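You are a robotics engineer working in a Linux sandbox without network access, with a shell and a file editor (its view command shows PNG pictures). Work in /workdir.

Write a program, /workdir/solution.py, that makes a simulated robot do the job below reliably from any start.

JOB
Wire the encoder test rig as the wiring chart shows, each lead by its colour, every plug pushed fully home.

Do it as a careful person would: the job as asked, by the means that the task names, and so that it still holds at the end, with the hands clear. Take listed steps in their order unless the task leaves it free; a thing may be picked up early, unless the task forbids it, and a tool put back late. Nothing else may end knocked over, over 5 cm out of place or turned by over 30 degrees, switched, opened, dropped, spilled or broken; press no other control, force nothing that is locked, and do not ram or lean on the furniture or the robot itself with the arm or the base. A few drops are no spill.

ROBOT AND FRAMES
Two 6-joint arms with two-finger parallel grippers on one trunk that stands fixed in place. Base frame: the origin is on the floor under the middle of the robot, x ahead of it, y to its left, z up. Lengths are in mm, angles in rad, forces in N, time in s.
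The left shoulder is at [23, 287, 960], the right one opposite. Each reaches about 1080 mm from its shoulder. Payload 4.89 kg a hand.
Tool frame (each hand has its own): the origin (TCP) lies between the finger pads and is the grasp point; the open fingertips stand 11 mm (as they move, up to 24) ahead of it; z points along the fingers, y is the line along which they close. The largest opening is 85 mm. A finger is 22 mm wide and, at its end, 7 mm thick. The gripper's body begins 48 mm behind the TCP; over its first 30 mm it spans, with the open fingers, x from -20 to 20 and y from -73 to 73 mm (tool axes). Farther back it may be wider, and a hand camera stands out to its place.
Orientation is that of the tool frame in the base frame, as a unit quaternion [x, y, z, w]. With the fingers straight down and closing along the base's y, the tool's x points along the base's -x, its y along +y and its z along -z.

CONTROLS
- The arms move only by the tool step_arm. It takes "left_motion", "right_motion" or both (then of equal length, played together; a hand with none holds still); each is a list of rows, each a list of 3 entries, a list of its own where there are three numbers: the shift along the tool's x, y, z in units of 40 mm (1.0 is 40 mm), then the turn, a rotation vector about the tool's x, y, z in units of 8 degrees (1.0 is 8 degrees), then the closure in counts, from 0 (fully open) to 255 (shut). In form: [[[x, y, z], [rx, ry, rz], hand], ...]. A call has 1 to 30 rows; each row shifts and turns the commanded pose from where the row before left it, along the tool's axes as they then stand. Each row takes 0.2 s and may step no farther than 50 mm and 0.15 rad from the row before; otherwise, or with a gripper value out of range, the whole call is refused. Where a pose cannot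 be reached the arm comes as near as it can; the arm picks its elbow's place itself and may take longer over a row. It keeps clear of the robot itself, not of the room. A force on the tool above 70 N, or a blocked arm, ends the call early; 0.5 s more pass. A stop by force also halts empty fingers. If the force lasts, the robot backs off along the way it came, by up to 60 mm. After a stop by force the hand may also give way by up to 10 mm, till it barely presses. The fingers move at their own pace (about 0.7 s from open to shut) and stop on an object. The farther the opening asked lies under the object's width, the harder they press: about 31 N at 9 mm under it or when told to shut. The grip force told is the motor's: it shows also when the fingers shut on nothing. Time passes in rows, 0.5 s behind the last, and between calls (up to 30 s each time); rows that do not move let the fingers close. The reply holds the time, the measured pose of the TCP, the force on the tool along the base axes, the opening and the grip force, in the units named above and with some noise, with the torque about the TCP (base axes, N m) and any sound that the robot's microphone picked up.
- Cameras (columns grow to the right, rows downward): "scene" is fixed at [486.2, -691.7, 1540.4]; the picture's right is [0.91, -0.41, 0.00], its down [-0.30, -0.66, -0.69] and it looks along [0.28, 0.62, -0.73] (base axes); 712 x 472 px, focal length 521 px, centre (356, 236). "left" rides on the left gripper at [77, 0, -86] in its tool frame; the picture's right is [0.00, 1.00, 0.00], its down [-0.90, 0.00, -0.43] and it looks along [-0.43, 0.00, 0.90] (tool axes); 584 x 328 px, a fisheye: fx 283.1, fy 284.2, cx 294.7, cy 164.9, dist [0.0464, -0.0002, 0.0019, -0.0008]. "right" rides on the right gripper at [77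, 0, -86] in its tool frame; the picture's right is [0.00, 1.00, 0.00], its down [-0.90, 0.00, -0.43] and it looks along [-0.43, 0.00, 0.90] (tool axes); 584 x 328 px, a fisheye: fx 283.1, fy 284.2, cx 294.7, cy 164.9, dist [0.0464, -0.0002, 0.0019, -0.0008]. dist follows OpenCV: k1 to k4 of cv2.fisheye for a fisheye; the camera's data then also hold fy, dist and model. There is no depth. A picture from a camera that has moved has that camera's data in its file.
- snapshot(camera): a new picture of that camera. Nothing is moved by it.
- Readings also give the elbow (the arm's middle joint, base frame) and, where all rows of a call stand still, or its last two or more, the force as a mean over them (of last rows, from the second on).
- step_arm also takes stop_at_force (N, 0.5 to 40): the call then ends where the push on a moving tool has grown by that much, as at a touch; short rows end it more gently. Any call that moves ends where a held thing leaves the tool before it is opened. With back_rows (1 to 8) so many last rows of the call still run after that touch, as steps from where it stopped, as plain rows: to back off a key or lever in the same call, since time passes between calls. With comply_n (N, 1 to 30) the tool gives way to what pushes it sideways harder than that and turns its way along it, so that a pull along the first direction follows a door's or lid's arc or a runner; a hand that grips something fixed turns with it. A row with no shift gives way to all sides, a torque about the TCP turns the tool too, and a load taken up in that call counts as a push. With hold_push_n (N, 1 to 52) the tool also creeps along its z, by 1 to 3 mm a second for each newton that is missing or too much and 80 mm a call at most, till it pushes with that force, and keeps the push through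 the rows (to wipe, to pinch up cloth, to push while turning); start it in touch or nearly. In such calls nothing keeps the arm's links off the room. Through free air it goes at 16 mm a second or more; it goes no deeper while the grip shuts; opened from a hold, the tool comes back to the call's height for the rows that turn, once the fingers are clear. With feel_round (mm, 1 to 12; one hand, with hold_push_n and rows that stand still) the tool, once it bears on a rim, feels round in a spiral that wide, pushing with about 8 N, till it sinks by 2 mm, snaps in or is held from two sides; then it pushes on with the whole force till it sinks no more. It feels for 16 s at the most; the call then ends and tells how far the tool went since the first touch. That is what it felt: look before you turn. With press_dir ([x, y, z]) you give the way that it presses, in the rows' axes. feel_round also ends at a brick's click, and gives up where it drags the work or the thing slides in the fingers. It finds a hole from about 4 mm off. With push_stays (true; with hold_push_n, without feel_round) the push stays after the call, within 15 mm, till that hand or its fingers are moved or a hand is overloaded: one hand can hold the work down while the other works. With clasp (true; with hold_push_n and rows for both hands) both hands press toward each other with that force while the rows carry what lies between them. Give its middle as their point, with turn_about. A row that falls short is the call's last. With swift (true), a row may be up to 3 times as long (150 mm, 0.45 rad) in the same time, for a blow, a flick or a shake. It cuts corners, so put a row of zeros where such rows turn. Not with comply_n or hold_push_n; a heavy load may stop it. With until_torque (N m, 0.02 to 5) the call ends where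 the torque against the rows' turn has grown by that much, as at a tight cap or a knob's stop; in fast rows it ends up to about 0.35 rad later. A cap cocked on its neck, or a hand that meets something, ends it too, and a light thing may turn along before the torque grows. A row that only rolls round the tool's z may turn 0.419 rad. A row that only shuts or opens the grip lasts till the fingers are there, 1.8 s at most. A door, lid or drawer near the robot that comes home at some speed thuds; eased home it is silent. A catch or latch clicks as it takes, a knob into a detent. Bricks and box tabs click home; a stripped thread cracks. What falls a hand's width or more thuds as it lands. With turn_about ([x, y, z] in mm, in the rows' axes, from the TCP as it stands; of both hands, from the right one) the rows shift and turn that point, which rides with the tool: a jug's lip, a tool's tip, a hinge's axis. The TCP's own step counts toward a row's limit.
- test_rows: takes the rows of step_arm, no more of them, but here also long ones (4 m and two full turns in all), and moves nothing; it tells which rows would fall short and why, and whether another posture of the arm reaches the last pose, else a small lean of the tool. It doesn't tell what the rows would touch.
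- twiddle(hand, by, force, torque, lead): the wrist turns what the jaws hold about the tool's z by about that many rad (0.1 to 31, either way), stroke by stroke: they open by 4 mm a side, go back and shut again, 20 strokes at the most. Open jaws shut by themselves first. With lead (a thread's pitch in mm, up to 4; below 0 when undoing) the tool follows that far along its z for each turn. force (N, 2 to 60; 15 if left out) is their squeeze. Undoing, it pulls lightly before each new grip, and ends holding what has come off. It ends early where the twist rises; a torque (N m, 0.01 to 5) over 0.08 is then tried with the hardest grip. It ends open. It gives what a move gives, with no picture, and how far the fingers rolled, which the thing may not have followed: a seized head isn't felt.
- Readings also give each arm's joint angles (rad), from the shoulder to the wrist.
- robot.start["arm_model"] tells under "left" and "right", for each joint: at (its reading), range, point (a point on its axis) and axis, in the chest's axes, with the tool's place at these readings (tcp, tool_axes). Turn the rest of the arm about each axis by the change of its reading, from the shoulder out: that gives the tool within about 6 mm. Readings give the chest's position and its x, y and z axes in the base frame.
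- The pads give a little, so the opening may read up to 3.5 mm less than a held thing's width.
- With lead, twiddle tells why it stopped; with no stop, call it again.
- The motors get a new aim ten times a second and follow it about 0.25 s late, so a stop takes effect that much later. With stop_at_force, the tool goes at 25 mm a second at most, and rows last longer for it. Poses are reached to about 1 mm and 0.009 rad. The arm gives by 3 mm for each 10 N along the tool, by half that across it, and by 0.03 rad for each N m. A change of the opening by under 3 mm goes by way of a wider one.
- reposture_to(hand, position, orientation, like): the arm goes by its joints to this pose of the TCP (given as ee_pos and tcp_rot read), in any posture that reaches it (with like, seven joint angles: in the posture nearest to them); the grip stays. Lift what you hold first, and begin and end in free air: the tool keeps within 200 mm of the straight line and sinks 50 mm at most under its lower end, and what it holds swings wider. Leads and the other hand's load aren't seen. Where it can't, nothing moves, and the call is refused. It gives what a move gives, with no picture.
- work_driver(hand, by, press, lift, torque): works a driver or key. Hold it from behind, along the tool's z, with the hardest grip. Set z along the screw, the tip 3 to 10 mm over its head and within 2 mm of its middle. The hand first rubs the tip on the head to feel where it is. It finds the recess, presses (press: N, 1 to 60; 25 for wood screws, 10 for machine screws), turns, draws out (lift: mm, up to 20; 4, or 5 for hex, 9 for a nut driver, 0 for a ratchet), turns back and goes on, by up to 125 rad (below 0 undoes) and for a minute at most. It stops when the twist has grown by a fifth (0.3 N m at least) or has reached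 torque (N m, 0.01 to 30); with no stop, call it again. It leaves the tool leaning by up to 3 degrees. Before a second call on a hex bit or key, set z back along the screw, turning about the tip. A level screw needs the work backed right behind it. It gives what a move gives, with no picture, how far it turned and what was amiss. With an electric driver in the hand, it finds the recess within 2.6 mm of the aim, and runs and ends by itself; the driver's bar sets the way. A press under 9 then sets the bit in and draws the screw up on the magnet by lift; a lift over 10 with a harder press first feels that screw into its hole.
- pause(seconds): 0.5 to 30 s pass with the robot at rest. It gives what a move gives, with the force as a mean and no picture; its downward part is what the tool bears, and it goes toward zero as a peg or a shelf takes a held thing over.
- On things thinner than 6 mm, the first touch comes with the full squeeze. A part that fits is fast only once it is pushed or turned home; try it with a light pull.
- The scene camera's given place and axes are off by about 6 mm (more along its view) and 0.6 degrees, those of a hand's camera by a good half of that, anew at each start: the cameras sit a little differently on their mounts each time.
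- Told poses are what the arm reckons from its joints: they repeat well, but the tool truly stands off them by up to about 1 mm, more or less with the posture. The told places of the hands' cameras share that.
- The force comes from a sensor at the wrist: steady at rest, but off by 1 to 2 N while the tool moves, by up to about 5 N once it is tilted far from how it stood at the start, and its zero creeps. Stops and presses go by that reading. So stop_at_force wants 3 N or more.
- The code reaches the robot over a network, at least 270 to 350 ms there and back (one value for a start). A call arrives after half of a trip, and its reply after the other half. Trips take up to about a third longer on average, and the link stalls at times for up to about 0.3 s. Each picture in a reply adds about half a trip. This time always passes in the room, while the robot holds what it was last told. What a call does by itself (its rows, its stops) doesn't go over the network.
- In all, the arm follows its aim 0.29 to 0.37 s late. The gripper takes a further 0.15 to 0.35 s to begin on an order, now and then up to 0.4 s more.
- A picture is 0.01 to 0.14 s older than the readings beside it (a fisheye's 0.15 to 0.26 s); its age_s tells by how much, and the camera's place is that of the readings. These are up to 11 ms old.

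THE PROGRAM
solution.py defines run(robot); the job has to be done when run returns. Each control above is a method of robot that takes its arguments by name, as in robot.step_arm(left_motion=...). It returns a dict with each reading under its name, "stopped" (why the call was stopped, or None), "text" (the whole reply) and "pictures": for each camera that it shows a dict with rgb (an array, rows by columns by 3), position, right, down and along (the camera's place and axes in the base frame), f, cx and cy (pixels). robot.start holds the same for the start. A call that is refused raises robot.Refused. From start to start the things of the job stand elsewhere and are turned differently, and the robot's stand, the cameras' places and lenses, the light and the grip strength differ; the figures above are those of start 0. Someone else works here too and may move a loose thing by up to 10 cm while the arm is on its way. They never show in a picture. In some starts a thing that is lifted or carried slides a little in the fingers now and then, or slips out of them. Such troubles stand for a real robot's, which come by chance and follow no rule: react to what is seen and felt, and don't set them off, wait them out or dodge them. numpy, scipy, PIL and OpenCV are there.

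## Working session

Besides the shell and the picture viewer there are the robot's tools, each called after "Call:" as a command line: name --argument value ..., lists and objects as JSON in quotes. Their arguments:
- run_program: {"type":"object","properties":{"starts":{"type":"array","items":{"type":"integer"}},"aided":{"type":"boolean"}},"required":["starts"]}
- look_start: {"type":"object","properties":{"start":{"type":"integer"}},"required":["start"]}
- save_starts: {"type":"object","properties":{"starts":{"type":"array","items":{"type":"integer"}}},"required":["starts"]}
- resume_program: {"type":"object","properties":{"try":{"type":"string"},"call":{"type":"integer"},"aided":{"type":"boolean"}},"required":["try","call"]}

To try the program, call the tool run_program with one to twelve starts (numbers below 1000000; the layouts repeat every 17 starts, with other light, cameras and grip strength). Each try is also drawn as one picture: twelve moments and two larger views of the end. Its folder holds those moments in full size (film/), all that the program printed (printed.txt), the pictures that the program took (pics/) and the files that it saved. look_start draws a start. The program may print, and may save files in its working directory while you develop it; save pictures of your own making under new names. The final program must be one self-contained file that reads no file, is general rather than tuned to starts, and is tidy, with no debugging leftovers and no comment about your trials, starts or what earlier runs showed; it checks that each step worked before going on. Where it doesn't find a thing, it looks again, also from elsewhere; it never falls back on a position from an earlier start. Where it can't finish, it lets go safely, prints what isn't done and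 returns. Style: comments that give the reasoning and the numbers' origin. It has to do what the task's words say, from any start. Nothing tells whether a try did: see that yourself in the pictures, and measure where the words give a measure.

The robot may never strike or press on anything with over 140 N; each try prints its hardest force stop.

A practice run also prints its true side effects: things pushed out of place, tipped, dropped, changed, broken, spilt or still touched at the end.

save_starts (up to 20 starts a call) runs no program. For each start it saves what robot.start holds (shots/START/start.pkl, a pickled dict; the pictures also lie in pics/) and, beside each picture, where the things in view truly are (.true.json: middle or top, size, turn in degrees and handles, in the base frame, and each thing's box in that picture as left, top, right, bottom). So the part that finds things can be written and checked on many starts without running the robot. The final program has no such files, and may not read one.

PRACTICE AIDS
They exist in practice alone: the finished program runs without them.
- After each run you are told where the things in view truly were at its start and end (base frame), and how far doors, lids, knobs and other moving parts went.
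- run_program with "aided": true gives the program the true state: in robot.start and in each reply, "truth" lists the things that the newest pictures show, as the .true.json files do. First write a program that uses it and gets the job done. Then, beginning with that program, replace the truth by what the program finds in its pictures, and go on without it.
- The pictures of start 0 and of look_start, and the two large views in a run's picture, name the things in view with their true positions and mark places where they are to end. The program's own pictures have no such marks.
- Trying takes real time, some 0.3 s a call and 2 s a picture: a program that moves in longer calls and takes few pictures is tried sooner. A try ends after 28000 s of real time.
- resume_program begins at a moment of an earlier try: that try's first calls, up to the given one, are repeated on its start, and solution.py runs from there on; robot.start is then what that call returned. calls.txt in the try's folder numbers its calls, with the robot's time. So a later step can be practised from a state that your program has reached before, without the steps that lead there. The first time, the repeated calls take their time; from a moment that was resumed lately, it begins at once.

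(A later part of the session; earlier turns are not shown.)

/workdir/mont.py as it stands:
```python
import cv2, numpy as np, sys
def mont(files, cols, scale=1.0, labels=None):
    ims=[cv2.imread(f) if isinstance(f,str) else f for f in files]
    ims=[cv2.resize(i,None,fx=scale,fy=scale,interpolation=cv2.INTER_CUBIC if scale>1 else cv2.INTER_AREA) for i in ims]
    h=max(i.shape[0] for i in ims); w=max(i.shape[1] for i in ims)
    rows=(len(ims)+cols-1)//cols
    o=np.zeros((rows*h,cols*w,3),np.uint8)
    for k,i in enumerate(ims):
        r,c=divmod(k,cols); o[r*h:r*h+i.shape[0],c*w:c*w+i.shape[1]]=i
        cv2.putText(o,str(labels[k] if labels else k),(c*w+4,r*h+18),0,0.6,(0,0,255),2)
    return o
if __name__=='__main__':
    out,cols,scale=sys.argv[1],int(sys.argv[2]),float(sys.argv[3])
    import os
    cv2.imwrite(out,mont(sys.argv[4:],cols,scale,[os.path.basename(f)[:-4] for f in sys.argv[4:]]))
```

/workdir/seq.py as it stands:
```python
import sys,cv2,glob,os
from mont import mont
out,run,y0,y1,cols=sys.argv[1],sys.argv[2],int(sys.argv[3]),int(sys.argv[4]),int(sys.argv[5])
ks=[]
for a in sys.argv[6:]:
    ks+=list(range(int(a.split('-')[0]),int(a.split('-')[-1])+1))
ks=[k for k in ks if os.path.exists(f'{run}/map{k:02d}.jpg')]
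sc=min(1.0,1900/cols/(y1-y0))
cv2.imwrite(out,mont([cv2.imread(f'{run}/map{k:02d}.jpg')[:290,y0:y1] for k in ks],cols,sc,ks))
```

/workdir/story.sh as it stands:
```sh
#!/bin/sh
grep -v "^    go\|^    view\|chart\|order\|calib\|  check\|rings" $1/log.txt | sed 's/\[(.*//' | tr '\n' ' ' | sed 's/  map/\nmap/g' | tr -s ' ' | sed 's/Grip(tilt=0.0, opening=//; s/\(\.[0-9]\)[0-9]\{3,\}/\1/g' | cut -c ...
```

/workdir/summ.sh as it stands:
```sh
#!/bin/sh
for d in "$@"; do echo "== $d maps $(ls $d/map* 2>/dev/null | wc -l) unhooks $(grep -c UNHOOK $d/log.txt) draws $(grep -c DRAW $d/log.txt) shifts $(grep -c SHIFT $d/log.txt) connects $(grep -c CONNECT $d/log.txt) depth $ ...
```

Call:
run_program --starts '[6803,6805,6814,6816,6806,6802,6810,6804,6800,6807,6813,6815]'

```text
start 6803: the program ran to its end; ended at 1052 s after 507 calls; force stops 0; side effects: none; picture: runs/017_start6803/film.png
truly, at the start (base frame, mm): yellow test lead middle [742.0, 212.0, 742.0]; yellow test plug middle [840.0, 256.0, 746.0], turned -89.0 degrees; yellow test plug middle [841.0, 172.0, 746.0], turned -89.0 degrees; red test lead middle [646.0, 96.0, 742.0]; red test plug middle [754.0, 97.0, 746.0], turned -112.0 degrees; red test plug middle [722.0, 20.0, 746.0], turned -112.0 degrees; green test lead middle [713.0, -192.0, 745.0]; green test plug middle [789.0, -115.0, 746.0], turned -68.0 degrees; green test plug middle [820.0, -193.0, 746.0], turned -69.0 degrees; black test lead middle [717.0, -190.0, 743.0]; black test plug middle [819.0, -154.0, 746.0], turned -90.0 degrees; black test plug middle [813.0, -237.0, 746.0], turned -93.0 degrees; white test lead middle [675.0, -305.0, 742.0]; white test plug middle [780.0, -283.0, 746.0], turned -101.0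 degrees; white test plug middle [764.0, -365.0, 746.0], turned -101.0 degrees; blue test lead middle [765.0, -543.0, 742.0]
truly, at the end (base frame, mm): yellow test lead middle [790.0, 9.0, 759.0]; yellow test plug middle [878.0, 104.0, 772.0], turned -90.0 degrees; yellow test plug middle [878.0, -88.0, 772.0], turned -91.0 degrees; red test lead middle [783.0, 98.0, 755.0]; red test plug middle [878.0, 155.0, 772.0], turned -91.0 degrees; red test plug middle [878.0, 41.0, 772.0], turned -91.0 degrees; green test lead middle [788.0, -248.0, 756.0]; green test plug middle [878.0, -160.0, 772.0], turned -91.0 degrees; green test plug middle [879.0, -328.0, 772.0], turned -90.0 degrees; black test lead middle [782.0, -79.0, 756.0]; black test plug middle [878.0, -32.0, 772.0], turned -90.0 degrees; black test plug middle [879.0, -125.0, 772.0], turned -89.0 degrees; white test lead middle [788.0, -315.0, 755.0]; white test plug middle [878.0, -232.0, 772.0], turned -91.0 degrees; white test plug middle [879.0, -399.0, 772.0], turned -91.0 degrees; blue test lead middle [787.0, -281.0, 758.0]
All twelve plugs are home.

start 6805: the program ran to its end; ended at 1000 s after 448 calls; force stops 0; side effects: none; picture: runs/017_start6805/film.png
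truly, at the start (base frame, mm): yellow test lead middle [725.0, 236.0, 742.0]; yellow test plug middle [831.0, 253.0, 746.0], turned -104.0 degrees; yellow test plug middle [811.0, 172.0, 746.0], turned -104.0 degrees; red test lead middle [730.0, 84.0, 743.0]; red test plug middle [825.0, 133.0, 746.0], turned -84.0 degrees; red test plug middle [833.0, 54.0, 746.0], turned -89.0 degrees; green test lead middle [722.0, 14.0, 744.0]; green test plug middle [823.0, -13.0, 746.0], turned -126.0 degrees; green test plug middle [783.0, -73.0, 746.0], turned -126.0 degrees; black test lead middle [704.0, -119.0, 742.0]; black test plug middle [807.0, -146.0, 746.0], turned -127.0 degrees; black test plug middle [756.0, -213.0, 746.0], turned -127.0 degrees; white test lead middle [738.0, -286.0, 742.0]; white test plug middle [827.0, -226.0, 746.0], turned -79.0 degrees; white test plug middle [843.0, -308.0, 746.0], turned -79.0 degrees; blue test lead middle [755.0, -495.0, 742.0]
truly, at the end (base frame, mm): yellow test lead middle [791.0, 9.0, 757.0]; yellow test plug middle [878.0, 104.0, 772.0], turned -90.0 degrees; yellow test plug middle [878.0, -89.0, 772.0], turned -91.0 degrees; red test lead middle [783.0, 97.0, 756.0]; red test plug middle [878.0, 154.0, 772.0], turned -91.0 degrees; red test plug middle [878.0, 40.0, 772.0], turned -89.0 degrees; green test lead middle [787.0, -245.0, 756.0]; green test plug middle [878.0, -161.0, 772.0], turned -89.0 degrees; green test plug middle [878.0, -328.0, 772.0], turned -90.0 degrees; black test lead middle [782.0, -78.0, 755.0]; black test plug middle [878.0, -32.0, 772.0], turned -90.0 degrees; black test plug middle [878.0, -125.0, 772.0], turned -91.0 degrees; white test lead middle [788.0, -317.0, 756.0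]; white test plug middle [878.0, -233.0, 772.0], turned -91.0 degrees; white test plug middle [878.0, -400.0, 772.0], turned -90.0 degrees; blue test lead middle [787.0, -281.0, 757.0]
All twelve plugs are home.

start 6814: the program ran to its end; ended at 919 s after 435 calls; force stops 0; side effects: none; picture: runs/017_start6814/film.png
truly, at the start (base frame, mm): yellow test lead middle [634.0, 346.0, 742.0]; yellow test plug middle [732.0, 391.0, 746.0], turned -89.0 degrees; yellow test plug middle [734.0, 306.0, 746.0], turned -89.0 degrees; red test lead middle [648.0, 195.0, 744.0]; red test plug middle [734.0, 259.0, 746.0], turned -76.0 degrees; red test plug middle [754.0, 177.0, 746.0], turned -76.0 degrees; green test lead middle [627.0, 133.0, 743.0]; green test plug middle [734.0, 120.0, 746.0], turned -119.0 degrees; green test plug middle [692.0, 48.0, 746.0], turned -120.0 degrees; black test lead middle [665.0, -69.0, 742.0]; black test plug middle [746.0, 1.0, 746.0], turned -72.0 degrees; black test plug middle [772.0, -79.0, 746.0], turned -72.0 degrees; white test lead middle [680.0, -175.0, 742.0]; white test plug middle [785.0, -153.0, 746.0], turned -101.0 degrees; white test plug middle [768.0, -235.0, 746.0], turned -101.0 degrees; blue test lead middle [680.0, -376.0, 742.0]
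truly, at the end (base frame, mm): yellow test lead middle [741.0, 158.0, 759.0]; yellow test plug middle [828.0, 254.0, 772.0], turned -91.0 degrees; yellow test plug middle [828.0, 61.0, 772.0], turned -90.0 degrees; red test lead middle [733.0, 248.0, 756.0]; red test plug middle [828.0, 304.0, 772.0], turned -91.0 degrees; red test plug middle [828.0, 190.0, 772.0], turned -91.0 degrees; green test lead middle [737.0, -95.0, 756.0]; green test plug middle [828.0, -11.0, 772.0], turned -89.0 degrees; green test plug middle [828.0, -178.0, 772.0], turned -91.0 degrees; black test lead middle [731.0, 73.0, 756.0]; black test plug middle [828.0, 118.0, 772.0], turned -91.0 degrees; black test plug middle [828.0, 25.0, 772.0], turned -91.0 degrees; white test lead middle [737.0, -166.0, 755.0]; white test plug middle [828.0, -83.0, 772.0], turned -89.0 degrees; white test plug middle [828.0, -250.0, 772.0], turned -91.0 degrees; blue test lead middle [737.0, -131.0, 758.0]
All twelve plugs are home.

start 6816: the program ran to its end; ended at 1273 s after 643 calls; force stops 0; side effects: none; picture: runs/017_start6816/film.png
truly, at the start (base frame, mm): yellow test lead middle [659.0, 442.0, 742.0]; yellow test plug middle [766.0, 433.0, 746.0], turned -118.0 degrees; yellow test plug middle [727.0, 359.0, 746.0], turned -118.0 degrees; red test lead middle [563.0, 156.0, 742.0]; red test plug middle [651.0, 218.0, 746.0], turned -78.0 degrees; red test plug middle [667.0, 139.0, 746.0], turned -75.0 degrees; green test lead middle [550.0, 104.0, 744.0]; green test plug middle [653.0, 86.0, 746.0], turned -122.0 degrees; green test plug middle [616.0, 18.0, 746.0], turned -125.0 degrees; black test lead middle [637.0, 48.0, 744.0]; black test plug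 middle [736.0, 102.0, 746.0], turned -117.0 degrees; black test plug middle [696.0, 29.0, 746.0], turned -118.0 degrees; white test lead middle [636.0, -93.0, 742.0]; white test plug middle [739.0, -64.0, 746.0], turned -97.0 degrees; white test plug middle [728.0, -147.0, 746.0], turned -97.0 degrees; blue test lead middle [581.0, -302.0, 742.0]
truly, at the end (base frame, mm): yellow test lead middle [691.0, 208.0, 757.0]; yellow test plug middle [778.0, 304.0, 772.0], turned -90.0 degrees; yellow test plug middle [778.0, 111.0, 772.0], turned -90.0 degrees; red test lead middle [683.0, 297.0, 755.0]; red test plug middle [778.0, 354.0, 772.0], turned -91.0 degrees; red test plug middle [778.0, 240.0, 772.0], turned -91.0 degrees; green test lead middle [687.0, -47.0, 759.0]; green test plug middle [778.0, 39.0, 772.0], turned -89.0 degrees; green test plug middle [778.0, -128.0, 772.0], turned -89.0 degrees; black test lead middle [709.0, 77.0, 758.0]; black test plug middle [778.0, 168.0, 772.0], turned -91.0 degrees; black test plug middle [778.0, 75.0, 772.0], turned -90.0 degrees; white test lead middle [688.0, -117.0, 756.0]; white test plug middle [778.0, -33.0, 772.0], turned -91.0 degrees; white test plug middle [778.0, -200.0, 772.0], turned -90.0 degrees; blue test lead middle [687.0, -81.0, 757.0]
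All twelve plugs are home.

start 6806: the program ran to its end; ended at 898 s after 416 calls; force stops 0; side effects: none; picture: runs/017_start6806/film.png
truly, at the start (base frame, mm): yellow test lead middle [705.0, 195.0, 742.0]; yellow test plug middle [797.0, 249.0, 746.0], turned -83.0 degrees; yellow test plug middle [808.0, 166.0, 746.0], turned -83.0 degrees; red test lead middle [643.0, 63.0, 744.0]; red test plug middle [732.0, 124.0, 746.0], turned -77.0 degrees; red test plug middle [746.0, 44.0, 746.0], turned -81.0 degrees; green test lead middle [714.0, 51.0, 742.0]; green test plug middle [821.0, 62.0, 746.0], turned -107.0 degrees; green test plug middle [796.0, -19.0, 746.0], turned -106.0 degrees; black test lead middle [708.0, -118.0, 742.0]; black test plug middle [799.0, -62.0, 746.0], turned -81.0 degrees; black test plug middle [812.0, -145.0, 746.0], turned -81.0 degrees; white test lead middle [736.0, -226.0, 742.0]; white test plug middle [837.0, -190.0, 746.0], turned -93.0 degrees; white test plug middle [832.0, -274.0, 746.0], turned -93.0 degrees; blue test lead middle [756.0, -423.0, 742.0]
truly, at the end (base frame, mm): yellow test lead middle [791.0, 108.0, 757.0]; yellow test plug middle [878.0, 204.0, 772.0], turned -89.0 degrees; yellow test plug middle [878.0, 11.0, 772.0], turned -90.0 degrees; red test lead middle [783.0, 197.0, 755.0]; red test plug middle [878.0, 254.0, 772.0], turned -89.0 degrees; red test plug middle [878.0, 141.0, 772.0], turned -91.0 degrees; green test lead middle [788.0, -144.0, 756.0]; green test plug middle [878.0, -60.0, 772.0], turned -91.0 degrees; green test plug middle [879.0, -227.0, 772.0], turned -91.0 degrees; black test lead middle [782.0, 23.0, 756.0]; black test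 plug middle [878.0, 68.0, 772.0], turned -89.0 degrees; black test plug middle [878.0, -24.0, 772.0], turned -91.0 degrees; white test lead middle [788.0, -216.0, 755.0]; white test plug middle [878.0, -132.0, 772.0], turned -90.0 degrees; white test plug middle [878.0, -299.0, 772.0], turned -91.0 degrees; blue test lead middle [787.0, -180.0, 758.0]
All twelve plugs are home.

start 6802: the program ran to its end; ended at 866 s after 411 calls; force stops 0; side effects: rig blue lead a on the floor; rig blue lead b on the floor; picture: runs/017_start6802/film.png
truly, at the start (base frame, mm): yellow test lead middle [589.0, 245.0, 742.0]; yellow test plug middle [662.0, 324.0, 746.0], turned -66.0 degrees; yellow test plug middle [697.0, 247.0, 746.0], turned -66.0 degrees; red test lead middle [628.0, 53.0, 742.0]; red test plug middle [706.0, 117.0, 746.0], turned -82.0 degrees; red test plug middle [740.0, 36.0, 746.0], turned -77.0 degrees; green test lead middle [615.0, 41.0, 743.0]; green test plug middle [715.0, 83.0, 746.0], turned -86.0 degrees; green test plug middle [713.0, -1.0, 746.0], turned -91.0 degrees; black test lead middle [632.0, -52.0, 742.0]; black test plug middle [739.0, -47.0, 746.0], turned -110.0 degrees; black test plug middle [710.0, -126.0, 746.0], turned -110.0 degrees; white test lead middle [616.0, -269.0, 742.0]; white test plug middle [691.0, -192.0, 746.0], turned -67.0 degrees; white test plug middle [724.0, -270.0, 746.0], turned -67.0 degrees; blue test lead middle [570.0, -318.0, 744.0]
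truly, at the end (base frame, mm): yellow test lead middle [691.0, 108.0, 760.0]; yellow test plug middle [778.0, 204.0, 772.0], turned -90.0 degrees; yellow test plug middle [778.0, 11.0, 772.0], turned -90.0 degrees; red test lead middle [683.0, 198.0, 755.0]; red test plug middle [778.0, 254.0, 772.0], turned -91.0 degrees; red test plug middle [778.0, 140.0, 772.0], turned -91.0 degrees; green test lead middle [688.0, -146.0, 756.0]; green test plug middle [778.0, -61.0, 772.0], turned -89.0 degrees; green test plug middle [778.0, -228.0, 772.0], turned -89.0 degrees; black test lead middle [682.0, 23.0, 755.0]; black test plug middle [778.0, 68.0, 772.0], turned -90.0 degrees; black test plug middle [778.0, -25.0, 772.0], turned -89.0 degrees; white test lead middle [688.0, -218.0, 756.0]; white test plug middle [778.0, -133.0, 772.0], turned -89.0 degrees; white test plug middle [778.0, -300.0, 772.0], turned -90.0 degrees; blue test lead middle [298.0, -103.0, 5.0]
Not done: these plugs are not home: blue in B, blue in CH2

start 6810: the program ran to its end; ended at 881 s after 410 calls; force stops 0; side effects: none; picture: runs/017_start6810/film.png
truly, at the start (base frame, mm): yellow test lead middle [628.0, 342.0, 742.0]; yellow test plug middle [714.0, 407.0, 746.0], turned -76.0 degrees; yellow test plug middle [735.0, 325.0, 746.0], turned -76.0 degrees; red test lead middle [626.0, 104.0, 742.0]; red test plug middle [711.0, 169.0, 746.0], turned -76.0 degrees; red test plug middle [732.0, 87.0, 746.0], turned -76.0 degrees; green test lead middle [643.0, -31.0, 742.0]; green test plug middle [728.0, 36.0, 746.0], turned -76.0 degrees; green test plug middle [749.0, -45.0, 746.0], turned -76.0 degrees; black test lead middle [677.0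, -40.0, 744.0]; black test plug middle [782.0, -4.0, 746.0], turned -97.0 degrees; black test plug middle [769.0, -88.0, 746.0], turned -88.0 degrees; white test lead middle [674.0, -187.0, 742.0]; white test plug middle [773.0, -145.0, 746.0], turned -90.0 degrees; white test plug middle [772.0, -229.0, 746.0], turned -90.0 degrees; blue test lead middle [667.0, -391.0, 742.0]
truly, at the end (base frame, mm): yellow test lead middle [740.0, 158.0, 760.0]; yellow test plug middle [828.0, 254.0, 772.0], turned -90.0 degrees; yellow test plug middle [828.0, 61.0, 772.0], turned -90.0 degrees; red test lead middle [733.0, 247.0, 755.0]; red test plug middle [828.0, 304.0, 772.0], turned -90.0 degrees; red test plug middle [828.0, 190.0, 772.0], turned -89.0 degrees; green test lead middle [738.0, -94.0, 756.0]; green test plug middle [828.0, -10.0, 772.0], turned -91.0 degrees; green test plug middle [829.0, -178.0, 772.0], turned -90.0 degrees; black test lead middle [731.0, 72.0, 756.0]; black test plug middle [828.0, 119.0, 772.0], turned -91.0 degrees; black test plug middle [828.0, 25.0, 772.0], turned -89.0 degrees; white test lead middle [738.0, -166.0, 755.0]; white test plug middle [828.0, -82.0, 772.0], turned -91.0 degrees; white test plug middle [828.0, -249.0, 772.0], turned -91.0 degrees; blue test lead middle [737.0, -131.0, 758.0]
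All twelve plugs are home.

start 6804: the program ran to its end; ended at 2491 s after 918 calls; force stops 0; side effects: none; picture: runs/017_start6804/film.png
truly, at the start (base frame, mm): yellow test lead middle [707.0, 249.0, 742.0]; yellow test plug middle [783.0, 324.0, 746.0], turned -68.0 degrees; yellow test plug middle [814.0, 246.0, 746.0], turned -68.0 degrees; red test lead middle [598.0, 135.0, 742.0]; red test plug middle [705.0, 129.0, 746.0], turned -117.0 degrees; red test plug middle [667.0, 54.0, 746.0], turned -117.0 degrees; green test lead middle [646.0, 16.0, 744.0]; green test plug middle [738.0, 49.0, 746.0], turned -86.0 degrees; green test plug middle [744.0, -35.0, 746.0], turned -86.0 degrees; black test lead middle [659.0, -99.0, 742.0]; black test plug middle [764.0, -119.0, 746.0], turned -124.0 degrees; black test plug middle [717.0, -189.0, 746.0], turned -124.0 degrees; white test lead middle [698.0, -246.0, 742.0]; white test plug middle [798.0, -205.0, 746.0], turned -90.0 degrees; white test plug middle [797.0, -289.0, 746.0], turned -90.0 degrees; blue test lead middle [766.0, -473.0, 742.0]
truly, at the end (base frame, mm): yellow test lead middle [707.0, 249.0, 742.0]; yellow test plug middle [783.0, 324.0, 746.0], turned -68.0 degrees; yellow test plug middle [814.0, 246.0, 746.0], turned -68.0 degrees; red test lead middle [598.0, 135.0, 742.0]; red test plug middle [705.0, 129.0, 746.0], turned -117.0 degrees; red test plug middle [667.0, 54.0, 746.0], turned -117.0 degrees; green test lead middle [646.0, 16.0, 744.0]; green test plug middle [738.0, 49.0, 746.0], turned -86.0 degrees; green test plug middle [744.0, -35.0, 746.0], turned -86.0 degrees; black test lead middle [547.0, -87.0, 738.0]; black test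 plug middle [668.0, -83.0, 746.0], turned -103.0 degrees; black test plug middle [610.0, -148.0, 746.0], turned -99.0 degrees; white test lead middle [738.0, -267.0, 756.0]; white test plug middle [828.0, -183.0, 772.0], turned -91.0 degrees; white test plug middle [828.0, -350.0, 772.0], turned -90.0 degrees; blue test lead middle [766.0, -473.0, 742.0]
Not done: these plugs are not home: red in IN, red in +5V, yellow in OUT, yellow in V+, green in A, green in CH1, blue in B, blue in CH2, black in 0V, black in V-

start 6800: the program ran to its end; ended at 1091 s after 521 calls; force stops 0; side effects: none; picture: runs/017_start6800/film.png
truly, at the start (base frame, mm): yellow test lead middle [660.0, 254.0, 742.0]; yellow test plug middle [767.0, 256.0, 746.0], turned -112.0 degrees; yellow test plug middle [736.0, 178.0, 746.0], turned -112.0 degrees; red test lead middle [684.0, 86.0, 742.0]; red test plug middle [781.0, 131.0, 746.0], turned -85.0 degrees; red test plug middle [784.0, 47.0, 746.0], turned -91.0 degrees; green test lead middle [686.0, 75.0, 744.0]; green test plug middle [791.0, 91.0, 746.0], turned -102.0 degrees; green test plug middle [776.0, 19.0, 746.0], turned -102.0 degrees; black test lead middle [663.0, -69.0, 742.0]; black test plug middle [766.0, -38.0, 746.0], turned -96.0 degrees; black test plug middle [757.0, -121.0, 746.0], turned -96.0 degrees; white test lead middle [690.0, -191.0, 742.0]; white test plug middle [797.0, -193.0, 746.0], turned -114.0 degrees; white test plug middle [763.0, -269.0, 746.0], turned -114.0 degrees; blue test lead middle [638.0, -371.0, 742.0]
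truly, at the end (base frame, mm): yellow test lead middle [791.0, 107.0, 758.0]; yellow test plug middle [878.0, 204.0, 772.0], turned -91.0 degrees; yellow test plug middle [878.0, 11.0, 772.0], turned -90.0 degrees; red test lead middle [783.0, 198.0, 756.0]; red test plug middle [878.0, 254.0, 772.0], turned -91.0 degrees; red test plug middle [878.0, 140.0, 772.0], turned -91.0 degrees; green test lead middle [788.0, -144.0, 760.0]; green test plug middle [878.0, -228.0, 772.0], turned 89.0 degrees; green test plug middle [878.0, -61.0, 772.0], turned 90.0 degrees; black test lead middle [781.0, 20.0, 756.0]; black test plug middle [878.0, 68.0, 772.0], turned -91.0 degrees; black test plug middle [878.0, -25.0, 772.0], turned -89.0 degrees; white test lead middle [788.0, -216.0, 755.0]; white test plug middle [878.0, -133.0, 772.0], turned -91.0 degrees; white test plug middle [878.0, -300.0, 772.0], turned -89.0 degrees; blue test lead middle [787.0, -181.0, 758.0]
All twelve plugs are home.

start 6807: the program ran to its end; ended at 865 s after 413 calls; force stops 0; side effects: none; picture: runs/017_start6807/film.png
truly, at the start (base frame, mm): yellow test lead middle [730.0, 355.0, 742.0]; yellow test plug middle [829.0, 398.0, 746.0], turned -89.0 degrees; yellow test plug middle [830.0, 314.0, 746.0], turned -89.0 degrees; red test lead middle [720.0, 175.0, 742.0]; red test plug middle [790.0, 256.0, 746.0], turned -64.0 degrees; red test plug middle [827.0, 180.0, 746.0], turned -64.0 degrees; green test lead middle [726.0, 56.0, 743.0]; green test plug middle [813.0, 118.0, 746.0], turned -77.0 degrees; green test plug middle [831.0, 36.0, 746.0], turned -78.0 degrees; black test lead middle [740.0, 20.0, 742.0]; black test plug middle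 [830.0, 78.0, 746.0], turned -80.0 degrees; black test plug middle [845.0, -5.0, 746.0], turned -80.0 degrees; white test lead middle [722.0, -197.0, 742.0]; white test plug middle [819.0, -152.0, 746.0], turned -88.0 degrees; white test plug middle [822.0, -236.0, 746.0], turned -88.0 degrees; blue test lead middle [760.0, -338.0, 742.0]
truly, at the end (base frame, mm): yellow test lead middle [790.0, 159.0, 759.0]; yellow test plug middle [878.0, 254.0, 772.0], turned -91.0 degrees; yellow test plug middle [878.0, 61.0, 772.0], turned -91.0 degrees; red test lead middle [783.0, 248.0, 755.0]; red test plug middle [878.0, 304.0, 772.0], turned -91.0 degrees; red test plug middle [878.0, 190.0, 772.0], turned -91.0 degrees; green test lead middle [787.0, -95.0, 756.0]; green test plug middle [878.0, -11.0, 772.0], turned -89.0 degrees; green test plug middle [878.0, -178.0, 772.0], turned -90.0 degrees; black test lead middle [781.0, 74.0, 756.0]; black test plug middle [878.0, 118.0, 772.0], turned -91.0 degrees; black test plug middle [878.0, 25.0, 772.0], turned -91.0 degrees; white test lead middle [788.0, -166.0, 755.0]; white test plug middle [878.0, -83.0, 772.0], turned -91.0 degrees; white test plug middle [878.0, -250.0, 772.0], turned -90.0 degrees; blue test lead middle [787.0, -131.0, 758.0]
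All twelve plugs are home.

start 6813: the program ran to its end; ended at 900 s after 414 calls; force stops 0; side effects: none; picture: runs/017_start6813/film.png
truly, at the start (base frame, mm): yellow test lead middle [559.0, 207.0, 741.0]; yellow test plug middle [664.0, 230.0, 746.0], turned -100.0 degrees; yellow test plug middle [648.0, 148.0, 746.0], turned -100.0 degrees; red test lead middle [662.0, 43.0, 742.0]; red test plug middle [728.0, 126.0, 746.0], turned -62.0 degrees; red test plug middle [769.0, 53.0, 746.0], turned -61.0 degrees; green test lead middle [661.0, -61.0, 742.0]; green test plug middle [769.0, -39.0, 746.0], turned -101.0 degrees; green test plug middle [748.0, -121.0, 746.0], turned -104.0 degrees; black test lead middle [687.0, -238.0, 743.0]; black test plug middle [765.0, -164.0, 746.0], turned -69.0 degrees; black test plug middle [793.0, -243.0, 746.0], turned -70.0 degrees; white test lead middle [636.0, -286.0, 742.0]; white test plug middle [713.0, -212.0, 746.0], turned -68.0 degrees; white test plug middle [743.0, -290.0, 746.0], turned -69.0 degrees; blue test lead middle [685.0, -431.0, 742.0]
truly, at the end (base frame, mm): yellow test lead middle [740.0, 9.0, 759.0]; yellow test plug middle [828.0, 105.0, 772.0], turned -91.0 degrees; yellow test plug middle [828.0, -89.0, 772.0], turned -90.0 degrees; red test lead middle [733.0, 98.0, 755.0]; red test plug middle [828.0, 155.0, 772.0], turned -91.0 degrees; red test plug middle [828.0, 40.0, 772.0], turned -89.0 degrees; green test lead middle [737.0, -243.0, 758.0]; green test plug middle [828.0, -160.0, 772.0], turned -91.0 degrees; green test plug middle [829.0, -327.0, 772.0], turned -91.0 degrees; black test lead middle [732.0, -78.0, 756.0]; black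 test plug middle [829.0, -32.0, 772.0], turned -90.0 degrees; black test plug middle [828.0, -125.0, 772.0], turned -89.0 degrees; white test lead middle [738.0, -316.0, 756.0]; white test plug middle [828.0, -233.0, 772.0], turned -89.0 degrees; white test plug middle [829.0, -399.0, 772.0], turned -91.0 degrees; blue test lead middle [737.0, -280.0, 757.0]
All twelve plugs are home.

start 6815: the program ran to its end; ended at 1010 s after 470 calls; force stops 0; side effects: none; picture: runs/017_start6815/film.png
truly, at the start (base frame, mm): yellow test lead middle [663.0, 230.0, 742.0]; yellow test plug middle [759.0, 278.0, 746.0], turned -87.0 degrees; yellow test plug middle [764.0, 194.0, 746.0], turned -87.0 degrees; red test lead middle [736.0, 41.0, 742.0]; red test plug middle [841.0, 60.0, 746.0], turned -103.0 degrees; red test plug middle [822.0, -22.0, 746.0], turned -103.0 degrees; green test lead middle [672.0, -5.0, 744.0]; green test plug middle [777.0, 16.0, 746.0], turned -101.0 degrees; green test plug middle [761.0, -65.0, 746.0], turned -101.0 degrees; black test lead middle [742.0, -123.0, 742.0]; black test plug middle [844.0, -89.0, 746.0], turned -95.0 degrees; black test plug middle [837.0, -173.0, 746.0], turned -95.0 degrees; white test lead middle [736.0, -247.0, 742.0]; white test plug middle [843.0, -246.0, 746.0], turned -113.0 degrees; white test plug middle [811.0, -323.0, 746.0], turned -113.0 degrees; blue test lead middle [607.0, -427.0, 741.0]
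truly, at the end (base frame, mm): yellow test lead middle [791.0, 59.0, 755.0]; yellow test plug middle [878.0, 154.0, 772.0], turned -90.0 degrees; yellow test plug middle [878.0, -39.0, 772.0], turned -91.0 degrees; red test lead middle [783.0, 147.0, 756.0]; red test plug middle [878.0, 204.0, 772.0], turned -91.0 degrees; red test plug middle [878.0, 90.0, 772.0], turned -91.0 degrees; green test lead middle [788.0, -195.0, 756.0]; green test plug middle [878.0, -111.0, 772.0], turned -91.0 degrees; green test plug middle [878.0, -278.0, 772.0], turned -90.0 degrees; black test lead middle [782.0, -27.0, 756.0]; black test plug middle [878.0, 18.0, 772.0], turned -91.0 degrees; black test plug middle [878.0, -75.0, 772.0], turned -91.0 degrees; white test lead middle [788.0, -266.0, 755.0]; white test plug middle [878.0, -183.0, 772.0], turned -90.0 degrees; white test plug middle [878.0, -350.0, 772.0], turned -91.0 degrees; blue test lead middle [787.0, -230.0, 758.0]
All twelve plugs are home.
```

```bash
cd /workdir; ./summ.sh runs/017*
```

```text
== runs/017_start6800 maps 37 unhooks 1 draws 6 shifts 5 connects 12 depth 13 calib 2 press r-0.1 r-0.3 r-0.7 r-0.8 r-0.9 r-1.0 r-1.2 l0.1 l0.2 l0.1 l-0.1 l-0.0 
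SEARCH green 1;SEARCH green 2;SEARCH green 3; depth [12.09 0.7 0.25] False; CAUGHT False [ 0. 0.5 -0.1]; depth [11.89 0.1 0.15] False; CAUGHT True [-0.1 0.3 -0.1]; depth2 [13.39 0.5 0.15] False; REGRIP depth2 [15.49 0.2 0.55] 12.4 True; near 0.5 [2.16 2.08 0.12] ['green', 'black']; near 0.61 [-1.69 -1.84 -0.18] ['green', 'black']; near 0.84 [-0.32 -0.38 -0.06] ['red'];
== runs/017_start6802 maps 28 unhooks 0 draws 4 shifts 3 connects 10 depth 10 calib 2 press l-0.3 l-0.8 l-0.1 l-0.3 l-0.5 r-0.8 r-1.0 r-0.7 r-1.0 r-0.8 
SEARCH blue 1;SEARCH blue 2;SEARCH blue 3;
== runs/017_start6803 maps 33 unhooks 1 draws 5 shifts 6 connects 12 depth 13 calib 2 press r-1.1 r-1.1 r-0.7 r-0.8 r-0.6 r-0.9 r-0.7 r-0.7 r-0.6 l-0.2 l-0.4 l-0.5 
 BADGRIP 17.9;NUDGE black; depth [3.22 0.43 1.03] False;
== runs/017_start6804 maps 270 unhooks 0 draws 1 shifts 0 connects 2 depth 2 calib 2 press r-1.6 r-1.1 
SEARCH blue 1;
== runs/017_start6805 maps 28 unhooks 1 draws 2 shifts 3 connects 12 depth 12 calib 2 press r-0.1 r0.4 r-0.3 r0.1 r0.3 r0.4 r0.2 r0.3 r0.3 l-2.4 l-0.8 l-0.6 
SEARCH red 1;SEARCH red 2; depth [10.02 0.31 0.21] False; CAUGHT True [-0.1 0.3 0. ]; depth2 [10.32 0.61 0.41] False; REGRIP depth2 [15.92 0.61 0.31] 12.0 True;
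== runs/017_start6806 maps 25 unhooks 0 draws 2 shifts 3 connects 12 depth 12 calib 2 press r-1.4 r-1.2 r-1.8 r-1.1 r-0.7 r-0.7 r-0.9 l-0.4 l-0.6 l-0.5 l-0.7 l-0.5 
 depth [12.04 0.33 -0.07] False; CAUGHT True [-0.1 0.2 -0.1];
== runs/017_start6807 maps 24 unhooks 0 draws 2 shifts 3 connects 12 depth 12 calib 2 press r-0.6 r-0.6 r-0.8 r-0.4 r-0.6 r-0.6 l-0.2 l-0.7 l-0.1 l-0.7 l-0.7 l-0.5 

== runs/017_start6810 maps 24 unhooks 0 draws 2 shifts 2 connects 12 depth 12 calib 2 press r-0.6 r-0.9 r-0.8 r-0.8 r-0.6 r-0.7 l0.0 l-0.4 l-0.6 l-0.9 l-1.1 l-1.3 l-0.1 

== runs/017_start6813 maps 25 unhooks 0 draws 2 shifts 3 connects 12 depth 12 calib 2 press r-0.5 r-0.6 r-0.5 r-0.2 r-0.1 r-0.5 r-0.3 r-0.1 r-0.6 l-1.4 l-1.5 l-1.7 

== runs/017_start6814 maps 29 unhooks 1 draws 2 shifts 3 connects 12 depth 12 calib 2 press r-0.2 r-0.8 r-0.2 r-0.9 r-0.6 r-0.4 l-0.0 l-0.7 l-0.3 l0.3 l0.2 l-0.0 
SEARCH white 1;
== runs/017_start6815 maps 32 unhooks 0 draws 2 shifts 5 connects 12 depth 12 calib 2 press r-0.7 r-0.8 r-0.8 r-1.0 r-1.1 r-1.0 r-0.9 r-0.9 l-0.5 l-0.4 l-0.6 l-0.7 
SEARCH green 1;SEARCH green 2;SEARCH green 3; depth [10.26 -0.08 0.58] False; CAUGHT True [-0.2 0.2 -0.2]; depth2 [11.96 0.02 0.28] False; REGRIP depth2 [15.26 -0.28 0.68] 12.2 True;
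== runs/017_start6816 maps 50 unhooks 8 draws 9 shifts 6 connects 14 depth 12 calib 2 press r-0.9 r-0.8 r-0.5 r-0.6 l-0.2 l-1.4 l-0.2 l-0.3 l0.0 l0.1 l0.1 l0.2 
NUDGE green;NUDGE green; BADGRIP 18.0; BADGRIP 17.7;SEARCH green 1;SEARCH green 2; BADGRIP 17.7; BADGRIP 18.0; near 0.92 [ 0.6 -1.62 0.01] ['black']; near 0.77 [ 0.42 -0.27 0.06] ['green']; near 0.67 [ 2.52 -1.46 -0.07] []; near 0.65 [ 1.23 -1.5 0.08] []; near 0.65 [ 0.31 -0.53 0.03] [];
```

```bash
cd /workdir && ./story.sh runs/017_start6802 170 | head -12; ./story.sh runs/017_start6804 170 | head -14; grep "order" runs/017_start6804/log.txt | sed -n 5,10p | cut -c1-100; grep -A1 "^    go" runs/017_start6804/log.txt | grep -B1 "view" | sed -n 80,92p | cut -c1-100; python3 seq.py v/a.png runs/017_start6802 60 700 3 0-8
```

```text
touches [array([758.9 , 141.3 , 740.34]), array([759.5 , 110.2 , 740.44])] edge 283.0 touches [array([ 755.2 , -167.3 , 739.84]), array([ 755.2 , -197.5 , 739.84])] 
map 0 DRAW white [ 721.21 -270.42 0.39] k 29 by 136.6 54.6 136.6 near 0.82 [ 0. 0. -0.18] [] touch 0.06 
map 1 SEARCH blue 1 
map 2 SEARCH blue 2 
map 3 SEARCH blue 3 
map 4 
map 5 DRAW black [736.36 -45.9 -0.35] k 29 by 151.9 15.1 151.9 near 0.82 [-0.35 0.35 0.06] [] touch 0.16 
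map 6 CONNECT white COM right [ 586.19 -236.67 0.34] near 0.9 [ 1.26 0.16 -0. ] [] touch 0.0 depth [15.47 -0.2 -0.27] True depth2 [15.47 -0.3 -0.37] True 
map 7 CONNECT white GND right [ 565.76 -164.76 1.5 ] near 0.86 [ 0.58 0.5 -0. ] [] touch 0.0 depth [16.61 0.25 -0.43] True depth2 [16.71 0.25 -0.43] True 
map 8 
map 9 SHIFT green [710.25 -0.73 -0.01] to [ 579.39 -185.94 -0.67] wish [ 589.39 -185.94] 17.5, width=12.0) cost 1.0 near 0.93 [ 0.8 -0.14 -0.02] [] touch -0.14 
map 10 CONNECT green A right [686.88 54.58 0.55] near 0.92 [ 0.87 -0. -0.01] [] touch 0.1 depth [15.39 -0.03 -0.6 ] True depth2 [15.39 -0.03 -0.6 ] True 
touches [array([806.9 , 37.2 , 741.24]), array([807.3 , 6.6 , 741.14])] edge 283.0 touches [array([ 805. , -166.9 , 739.44]), array([ 779.6 , -246.5 , 739.64])] 
map 0 SEARCH blue 1 
map 1 DRAW black [ 761.8 -118.38 -0.59] k 29 by 113.7 0.0 113.7 near 0.78 [-1.84 2.98 0.12] [] touch 0.36 
map 2 CONNECT white COM right [ 794.33 -289.38 -0.01] near 0.92 [ 0.77 0.95 -0.01] [] touch 0.2 depth [16.06 -0.25 -0.37] True depth2 [16.16 -0.25 -0.27] True 
map 3 CONNECT white GND right [ 794.84 -207.06 0.3 ] near 0.92 [ 0.9 1.3 -0.01] [] touch 0.1 depth [15.16 -0.45 -0.22] True depth2 [15.16 -0.45 -0.32] True 
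map 4 
map 5 
map 6 
map 7 
map 8 
map 9 
map 10 
map 11 
map 12 
  order ('green', 'red', 'black', 'blue', 'yellow') 1.1 [('black', 'green'), ('red', 'green'), ('red
  order ('red', 'black', 'green', 'blue', 'yellow') 4.66 [('black', 'green'), ('green', 'red'), ('re
  order ('green', 'red', 'black', 'blue', 'yellow') 1.1 [('black', 'green'), ('red', 'green'), ('red
  order ('red', 'black', 'green', 'blue', 'yellow') 4.67 [('black', 'green'), ('green', 'red'), ('re
  order ('green', 'red', 'black', 'blue', 'yellow') 1.1 [('black', 'green'), ('red', 'green'), ('red
  order ('red', 'black', 'green', 'blue', 'yellow') 4.66 [('black', 'green'), ('green', 'red'), ('re
--
    go r [ 709.5 -114.4 1014.4] err [ 1.7 -0.4 -1.7] [-8. -6. -2.] F [0.5, 0.3, -0.7] o 83.2 t 233.1
    view 33 top real 426
--
    go l [ 709.5  128.7 1014.4] err [ 0.8 -0.3 -0.8] [0. 8. 4.] F [-0.1, -0.6, -0.2] o 82.8 t 241.4 
    view 34 top real 439
--
    go r [ 709.5 -114.4 1014.4] err [ 1.2  0.4 -1.9] [-8. -2. -2.] F [1.0, -0.2, -1.2] o 83.2 t 249.
    view 35 top real 452
--
    go l [ 709.5  128.7 1014.4] err [-1.2 -1.2 -1.2] [ 4.  2. -6.] F [-0.2, -0.4, -0.4] o 82.8 t 258
    view 36 top real 464
--
```

View /workdir/v/a.png

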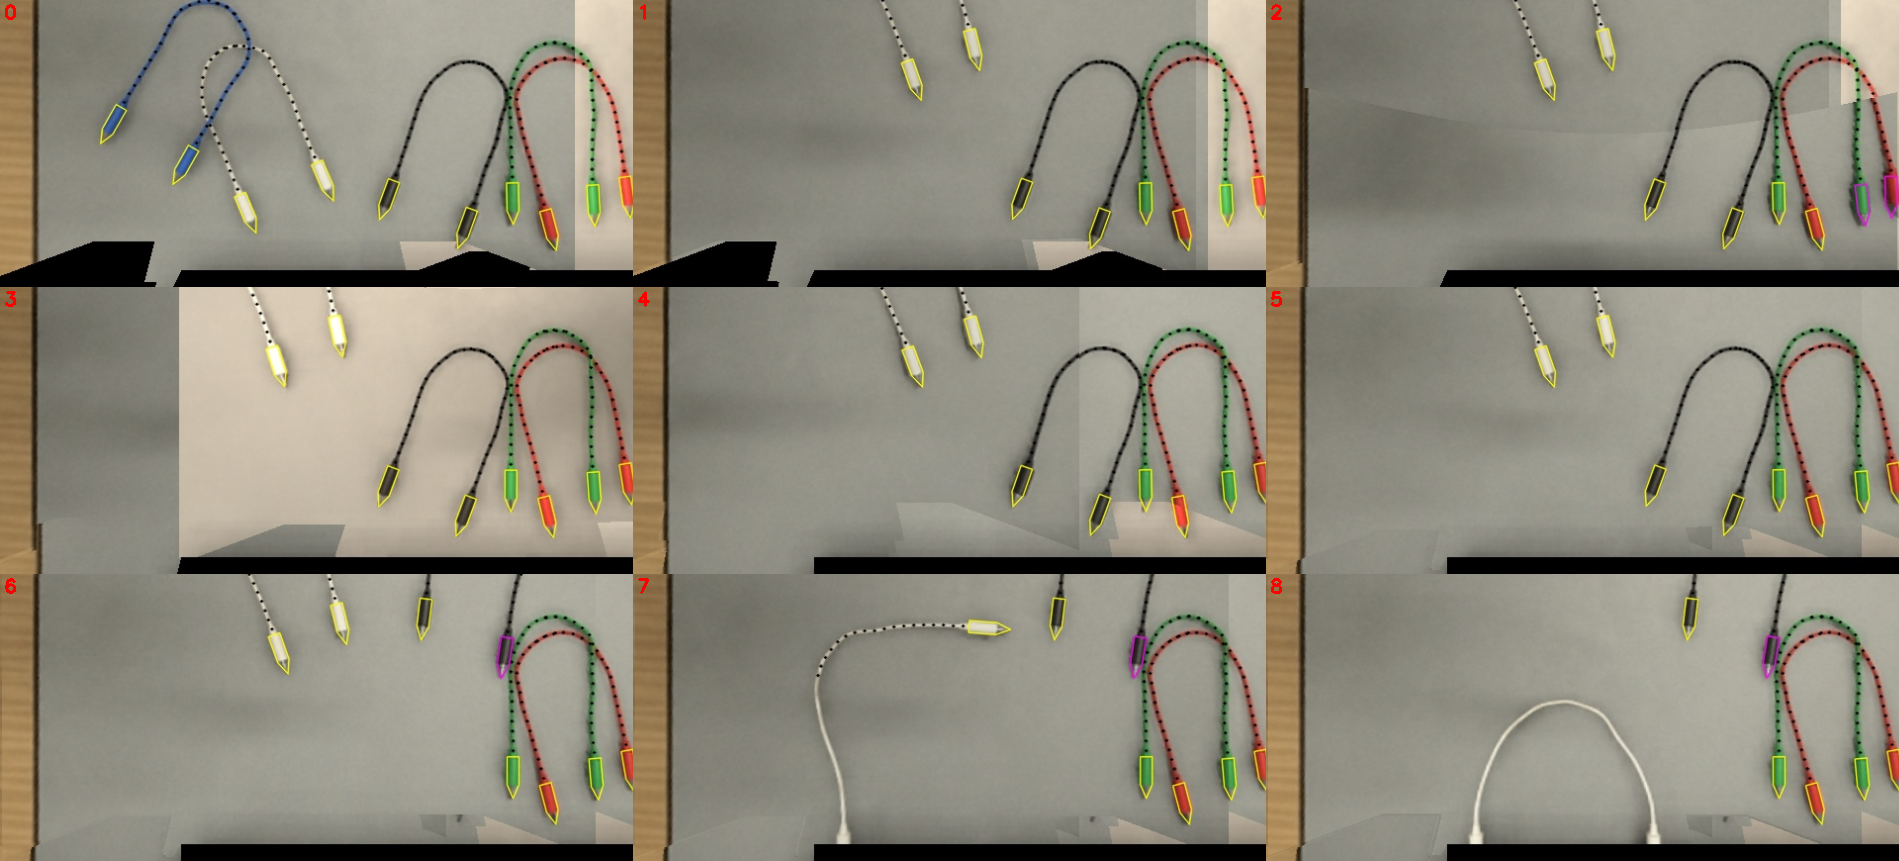

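```bash
cd /workdir; ./story.sh runs/017_start6816 150 | sed -n 5,32p; python3 seq.py v/a.png runs/017_start6816 380 760 5 4-28; grep "  map [45] " runs/017_start6804/log.txt | cut -c1-420
```

```text
map 3 NUDGE green SHIFT black [617.87 18.66 -0.38] to [639.51 28.66 -0.12] wish [617.87 88.66] 17.5, width=12.0) cost 17.1 near 0.92 [-0.39 -0.41 0.01
map 4 SHIFT green [535.47 -5.38 -0.99] to [639.51 -5.38 -0.2 ] wish [589.51 -5.38] 17.5, width=12.0) cost 6.3 near 0.92 [ 0.6 -1.62 0.01] ['black'] 
map 5 NUDGE green 
map 6 
map 7 DRAW yellow [755.07 438.42 -0.47] k 29 by 170.5 -85.2 170.5 near 0.89 [-1.15 0.96 0.06] [] touch -0.04 
map 8 UNHOOK red [649.59 217.01 0.2 ] from green pivot 148 angle 0.2 cost 3.0 near 0.93 [ 0.72 0.42 -0. ] [] touch -0.14 
map 9 CONNECT red IN left [634.76 242.03 0.4 ] near 0.93 [ 0.66 0.6 -0. ] [] touch 0.2 depth [15.23 0.85 -0.7 ] True depth2 [15.93 0.55 -0.6 ] True 
map 10 CONNECT red +5V left [675.24 144.83 -1.07] near 0.93 [ 0.71 -0.38 0. ] [] touch 0.0 depth [15.15 0.42 -0.39] True depth2 [15.45 0.42 -0.69] Tru
map 11 
map 12 DRAW green [636.93 74.6 -0.63] k 23 by 15 -7.5 15 near 0.76 [0. 0. 0.12] [] touch 0.16 
map 13 DRAW green [630.67 79.25 -0.6 ] k 21 by 15 -7.5 15 near 0.81 [0.26 0.43 0. ] [] touch -0.04 
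map 14 DRAW green [624.1 85.79 -0.48] k 18 by 15 -7.5 15 near 0.81 [0.23 0.45 0. ] [] touch 0.06 
map 15 UNHOOK black [643.88 103.48 -0.59] from green pivot 165 angle -0.5 cost 8.1 near 0.91 [-0.22 0.58 -0. ] [] touch 5.56 BADGRIP 18.0 
map 16 DRAW green [615.11 90.95 -0.32] k 15 by 15 -7.5 15 near 0.84 [0. 0. 0.06] [] touch -0.14 
map 17 UNHOOK black [632.09 114.81 -0.44] from green pivot 165 angle -0.5 cost 8.1 near 0.91 [-0.13 0.64 -0. ] [] touch 4.46 BADGRIP 17.7 
map 18 DRAW black [631.83 114.52 -0.46] k 27 by 47.3 23.6 20 near 0.77 [ 0.42 -0.27 0.06] ['green'] 
map 19 DRAW black [632.19 114.75 -0.46] k 25 by 47.6 23.8 20 near 0.82 [ 0.38 -0.33 0.12] [] touch 0.36 
map 20 SEARCH green 1 
map 21 SEARCH green 2 
map 22 UNHOOK green [515.34 13.52 2.55] from black pivot 16 angle -0.2 cost 50.2 near 0.67 [ 2.52 -1.46 -0.07] [] 
map 23 
map 24 UNHOOK black [615.07 25.89 -0.48] from green pivot 179 angle -0.2 cost 3.0 near 0.92 [-0.01 0.68 0. ] [] touch 0.16 
map 25 UNHOOK green [515.41 13.96 2.52] from black pivot 33 angle -1.25 cost 58.2 near 0.65 [ 1.23 -1.5 0.08] [] 
map 26 UNHOOK black [617.86 -6.21 -0.69] from green pivot 179 angle 0.2 cost 3.0 near 0.92 [0.33 0.62 0.01] [] touch -0.04 
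map 27 UNHOOK green [515.62 13.52 2.55] from black pivot 21 angle -0.2 cost 68.4 near 0.65 [ 0.31 -0.53 0.03] [] 
map 28 
map 29 SHIFT yellow [568.89 349.47 0.27] to [594.51 179.17 -0.62] wish [589.51 179.17] 17.5, width=12.0) cost 0.5 near 0.93 [ 0.74 0.23 -0. ] [] touch
map 30 CONNECT yellow OUT left [606.53 423.13 0.58] near 0.93 [ 0.26 0.71 -0.01] [] touch -0.2 depth [15.31 0.6 -0.64] True depth2 [15.41 0.7 -0.64] T
  map 4 [('red', [702.0, 131.0], -27, 'free', {}), ('red', [664.0, 55.0], -28, 'BLK', {'green': 4}), ('yellow', [780.0, 325.0], 23, 'free', {}), ('yellow', [807.0, 245.0], 23, 'free', {}), ('green', [735.0, 48.0], 6, 'free', {'red': 9}), ('green', [740.0, -36.0], 5, 'free', {}), ('blue', [850.0, -413.0], 8, 'free', {}), ('blue', [867.0, -495.0], 9, 'free', {}), ('black', [666.0, -85.0], -13, 'free', {}), ('black', [6
  map 5 [('red', [702.0, 131.0], -26, 'free', {}), ('red', [665.0, 55.0], -26, 'free', {'green': 4}), ('yellow', [780.0, 325.0], 22, 'free', {}), ('yellow', [810.0, 246.0], 22, 'free', {}), ('green', [736.0, 49.0], 3, 'free', {}), ('green', [741.0, -34.0], 3, 'free', {}), ('blue', [850.0, -413.0], 8, 'free', {}), ('blue', [867.0, -495.0], 9, 'free', {}), ('black', [667.0, -81.0], -13, 'free', {}), ('black', [608.0, -
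```

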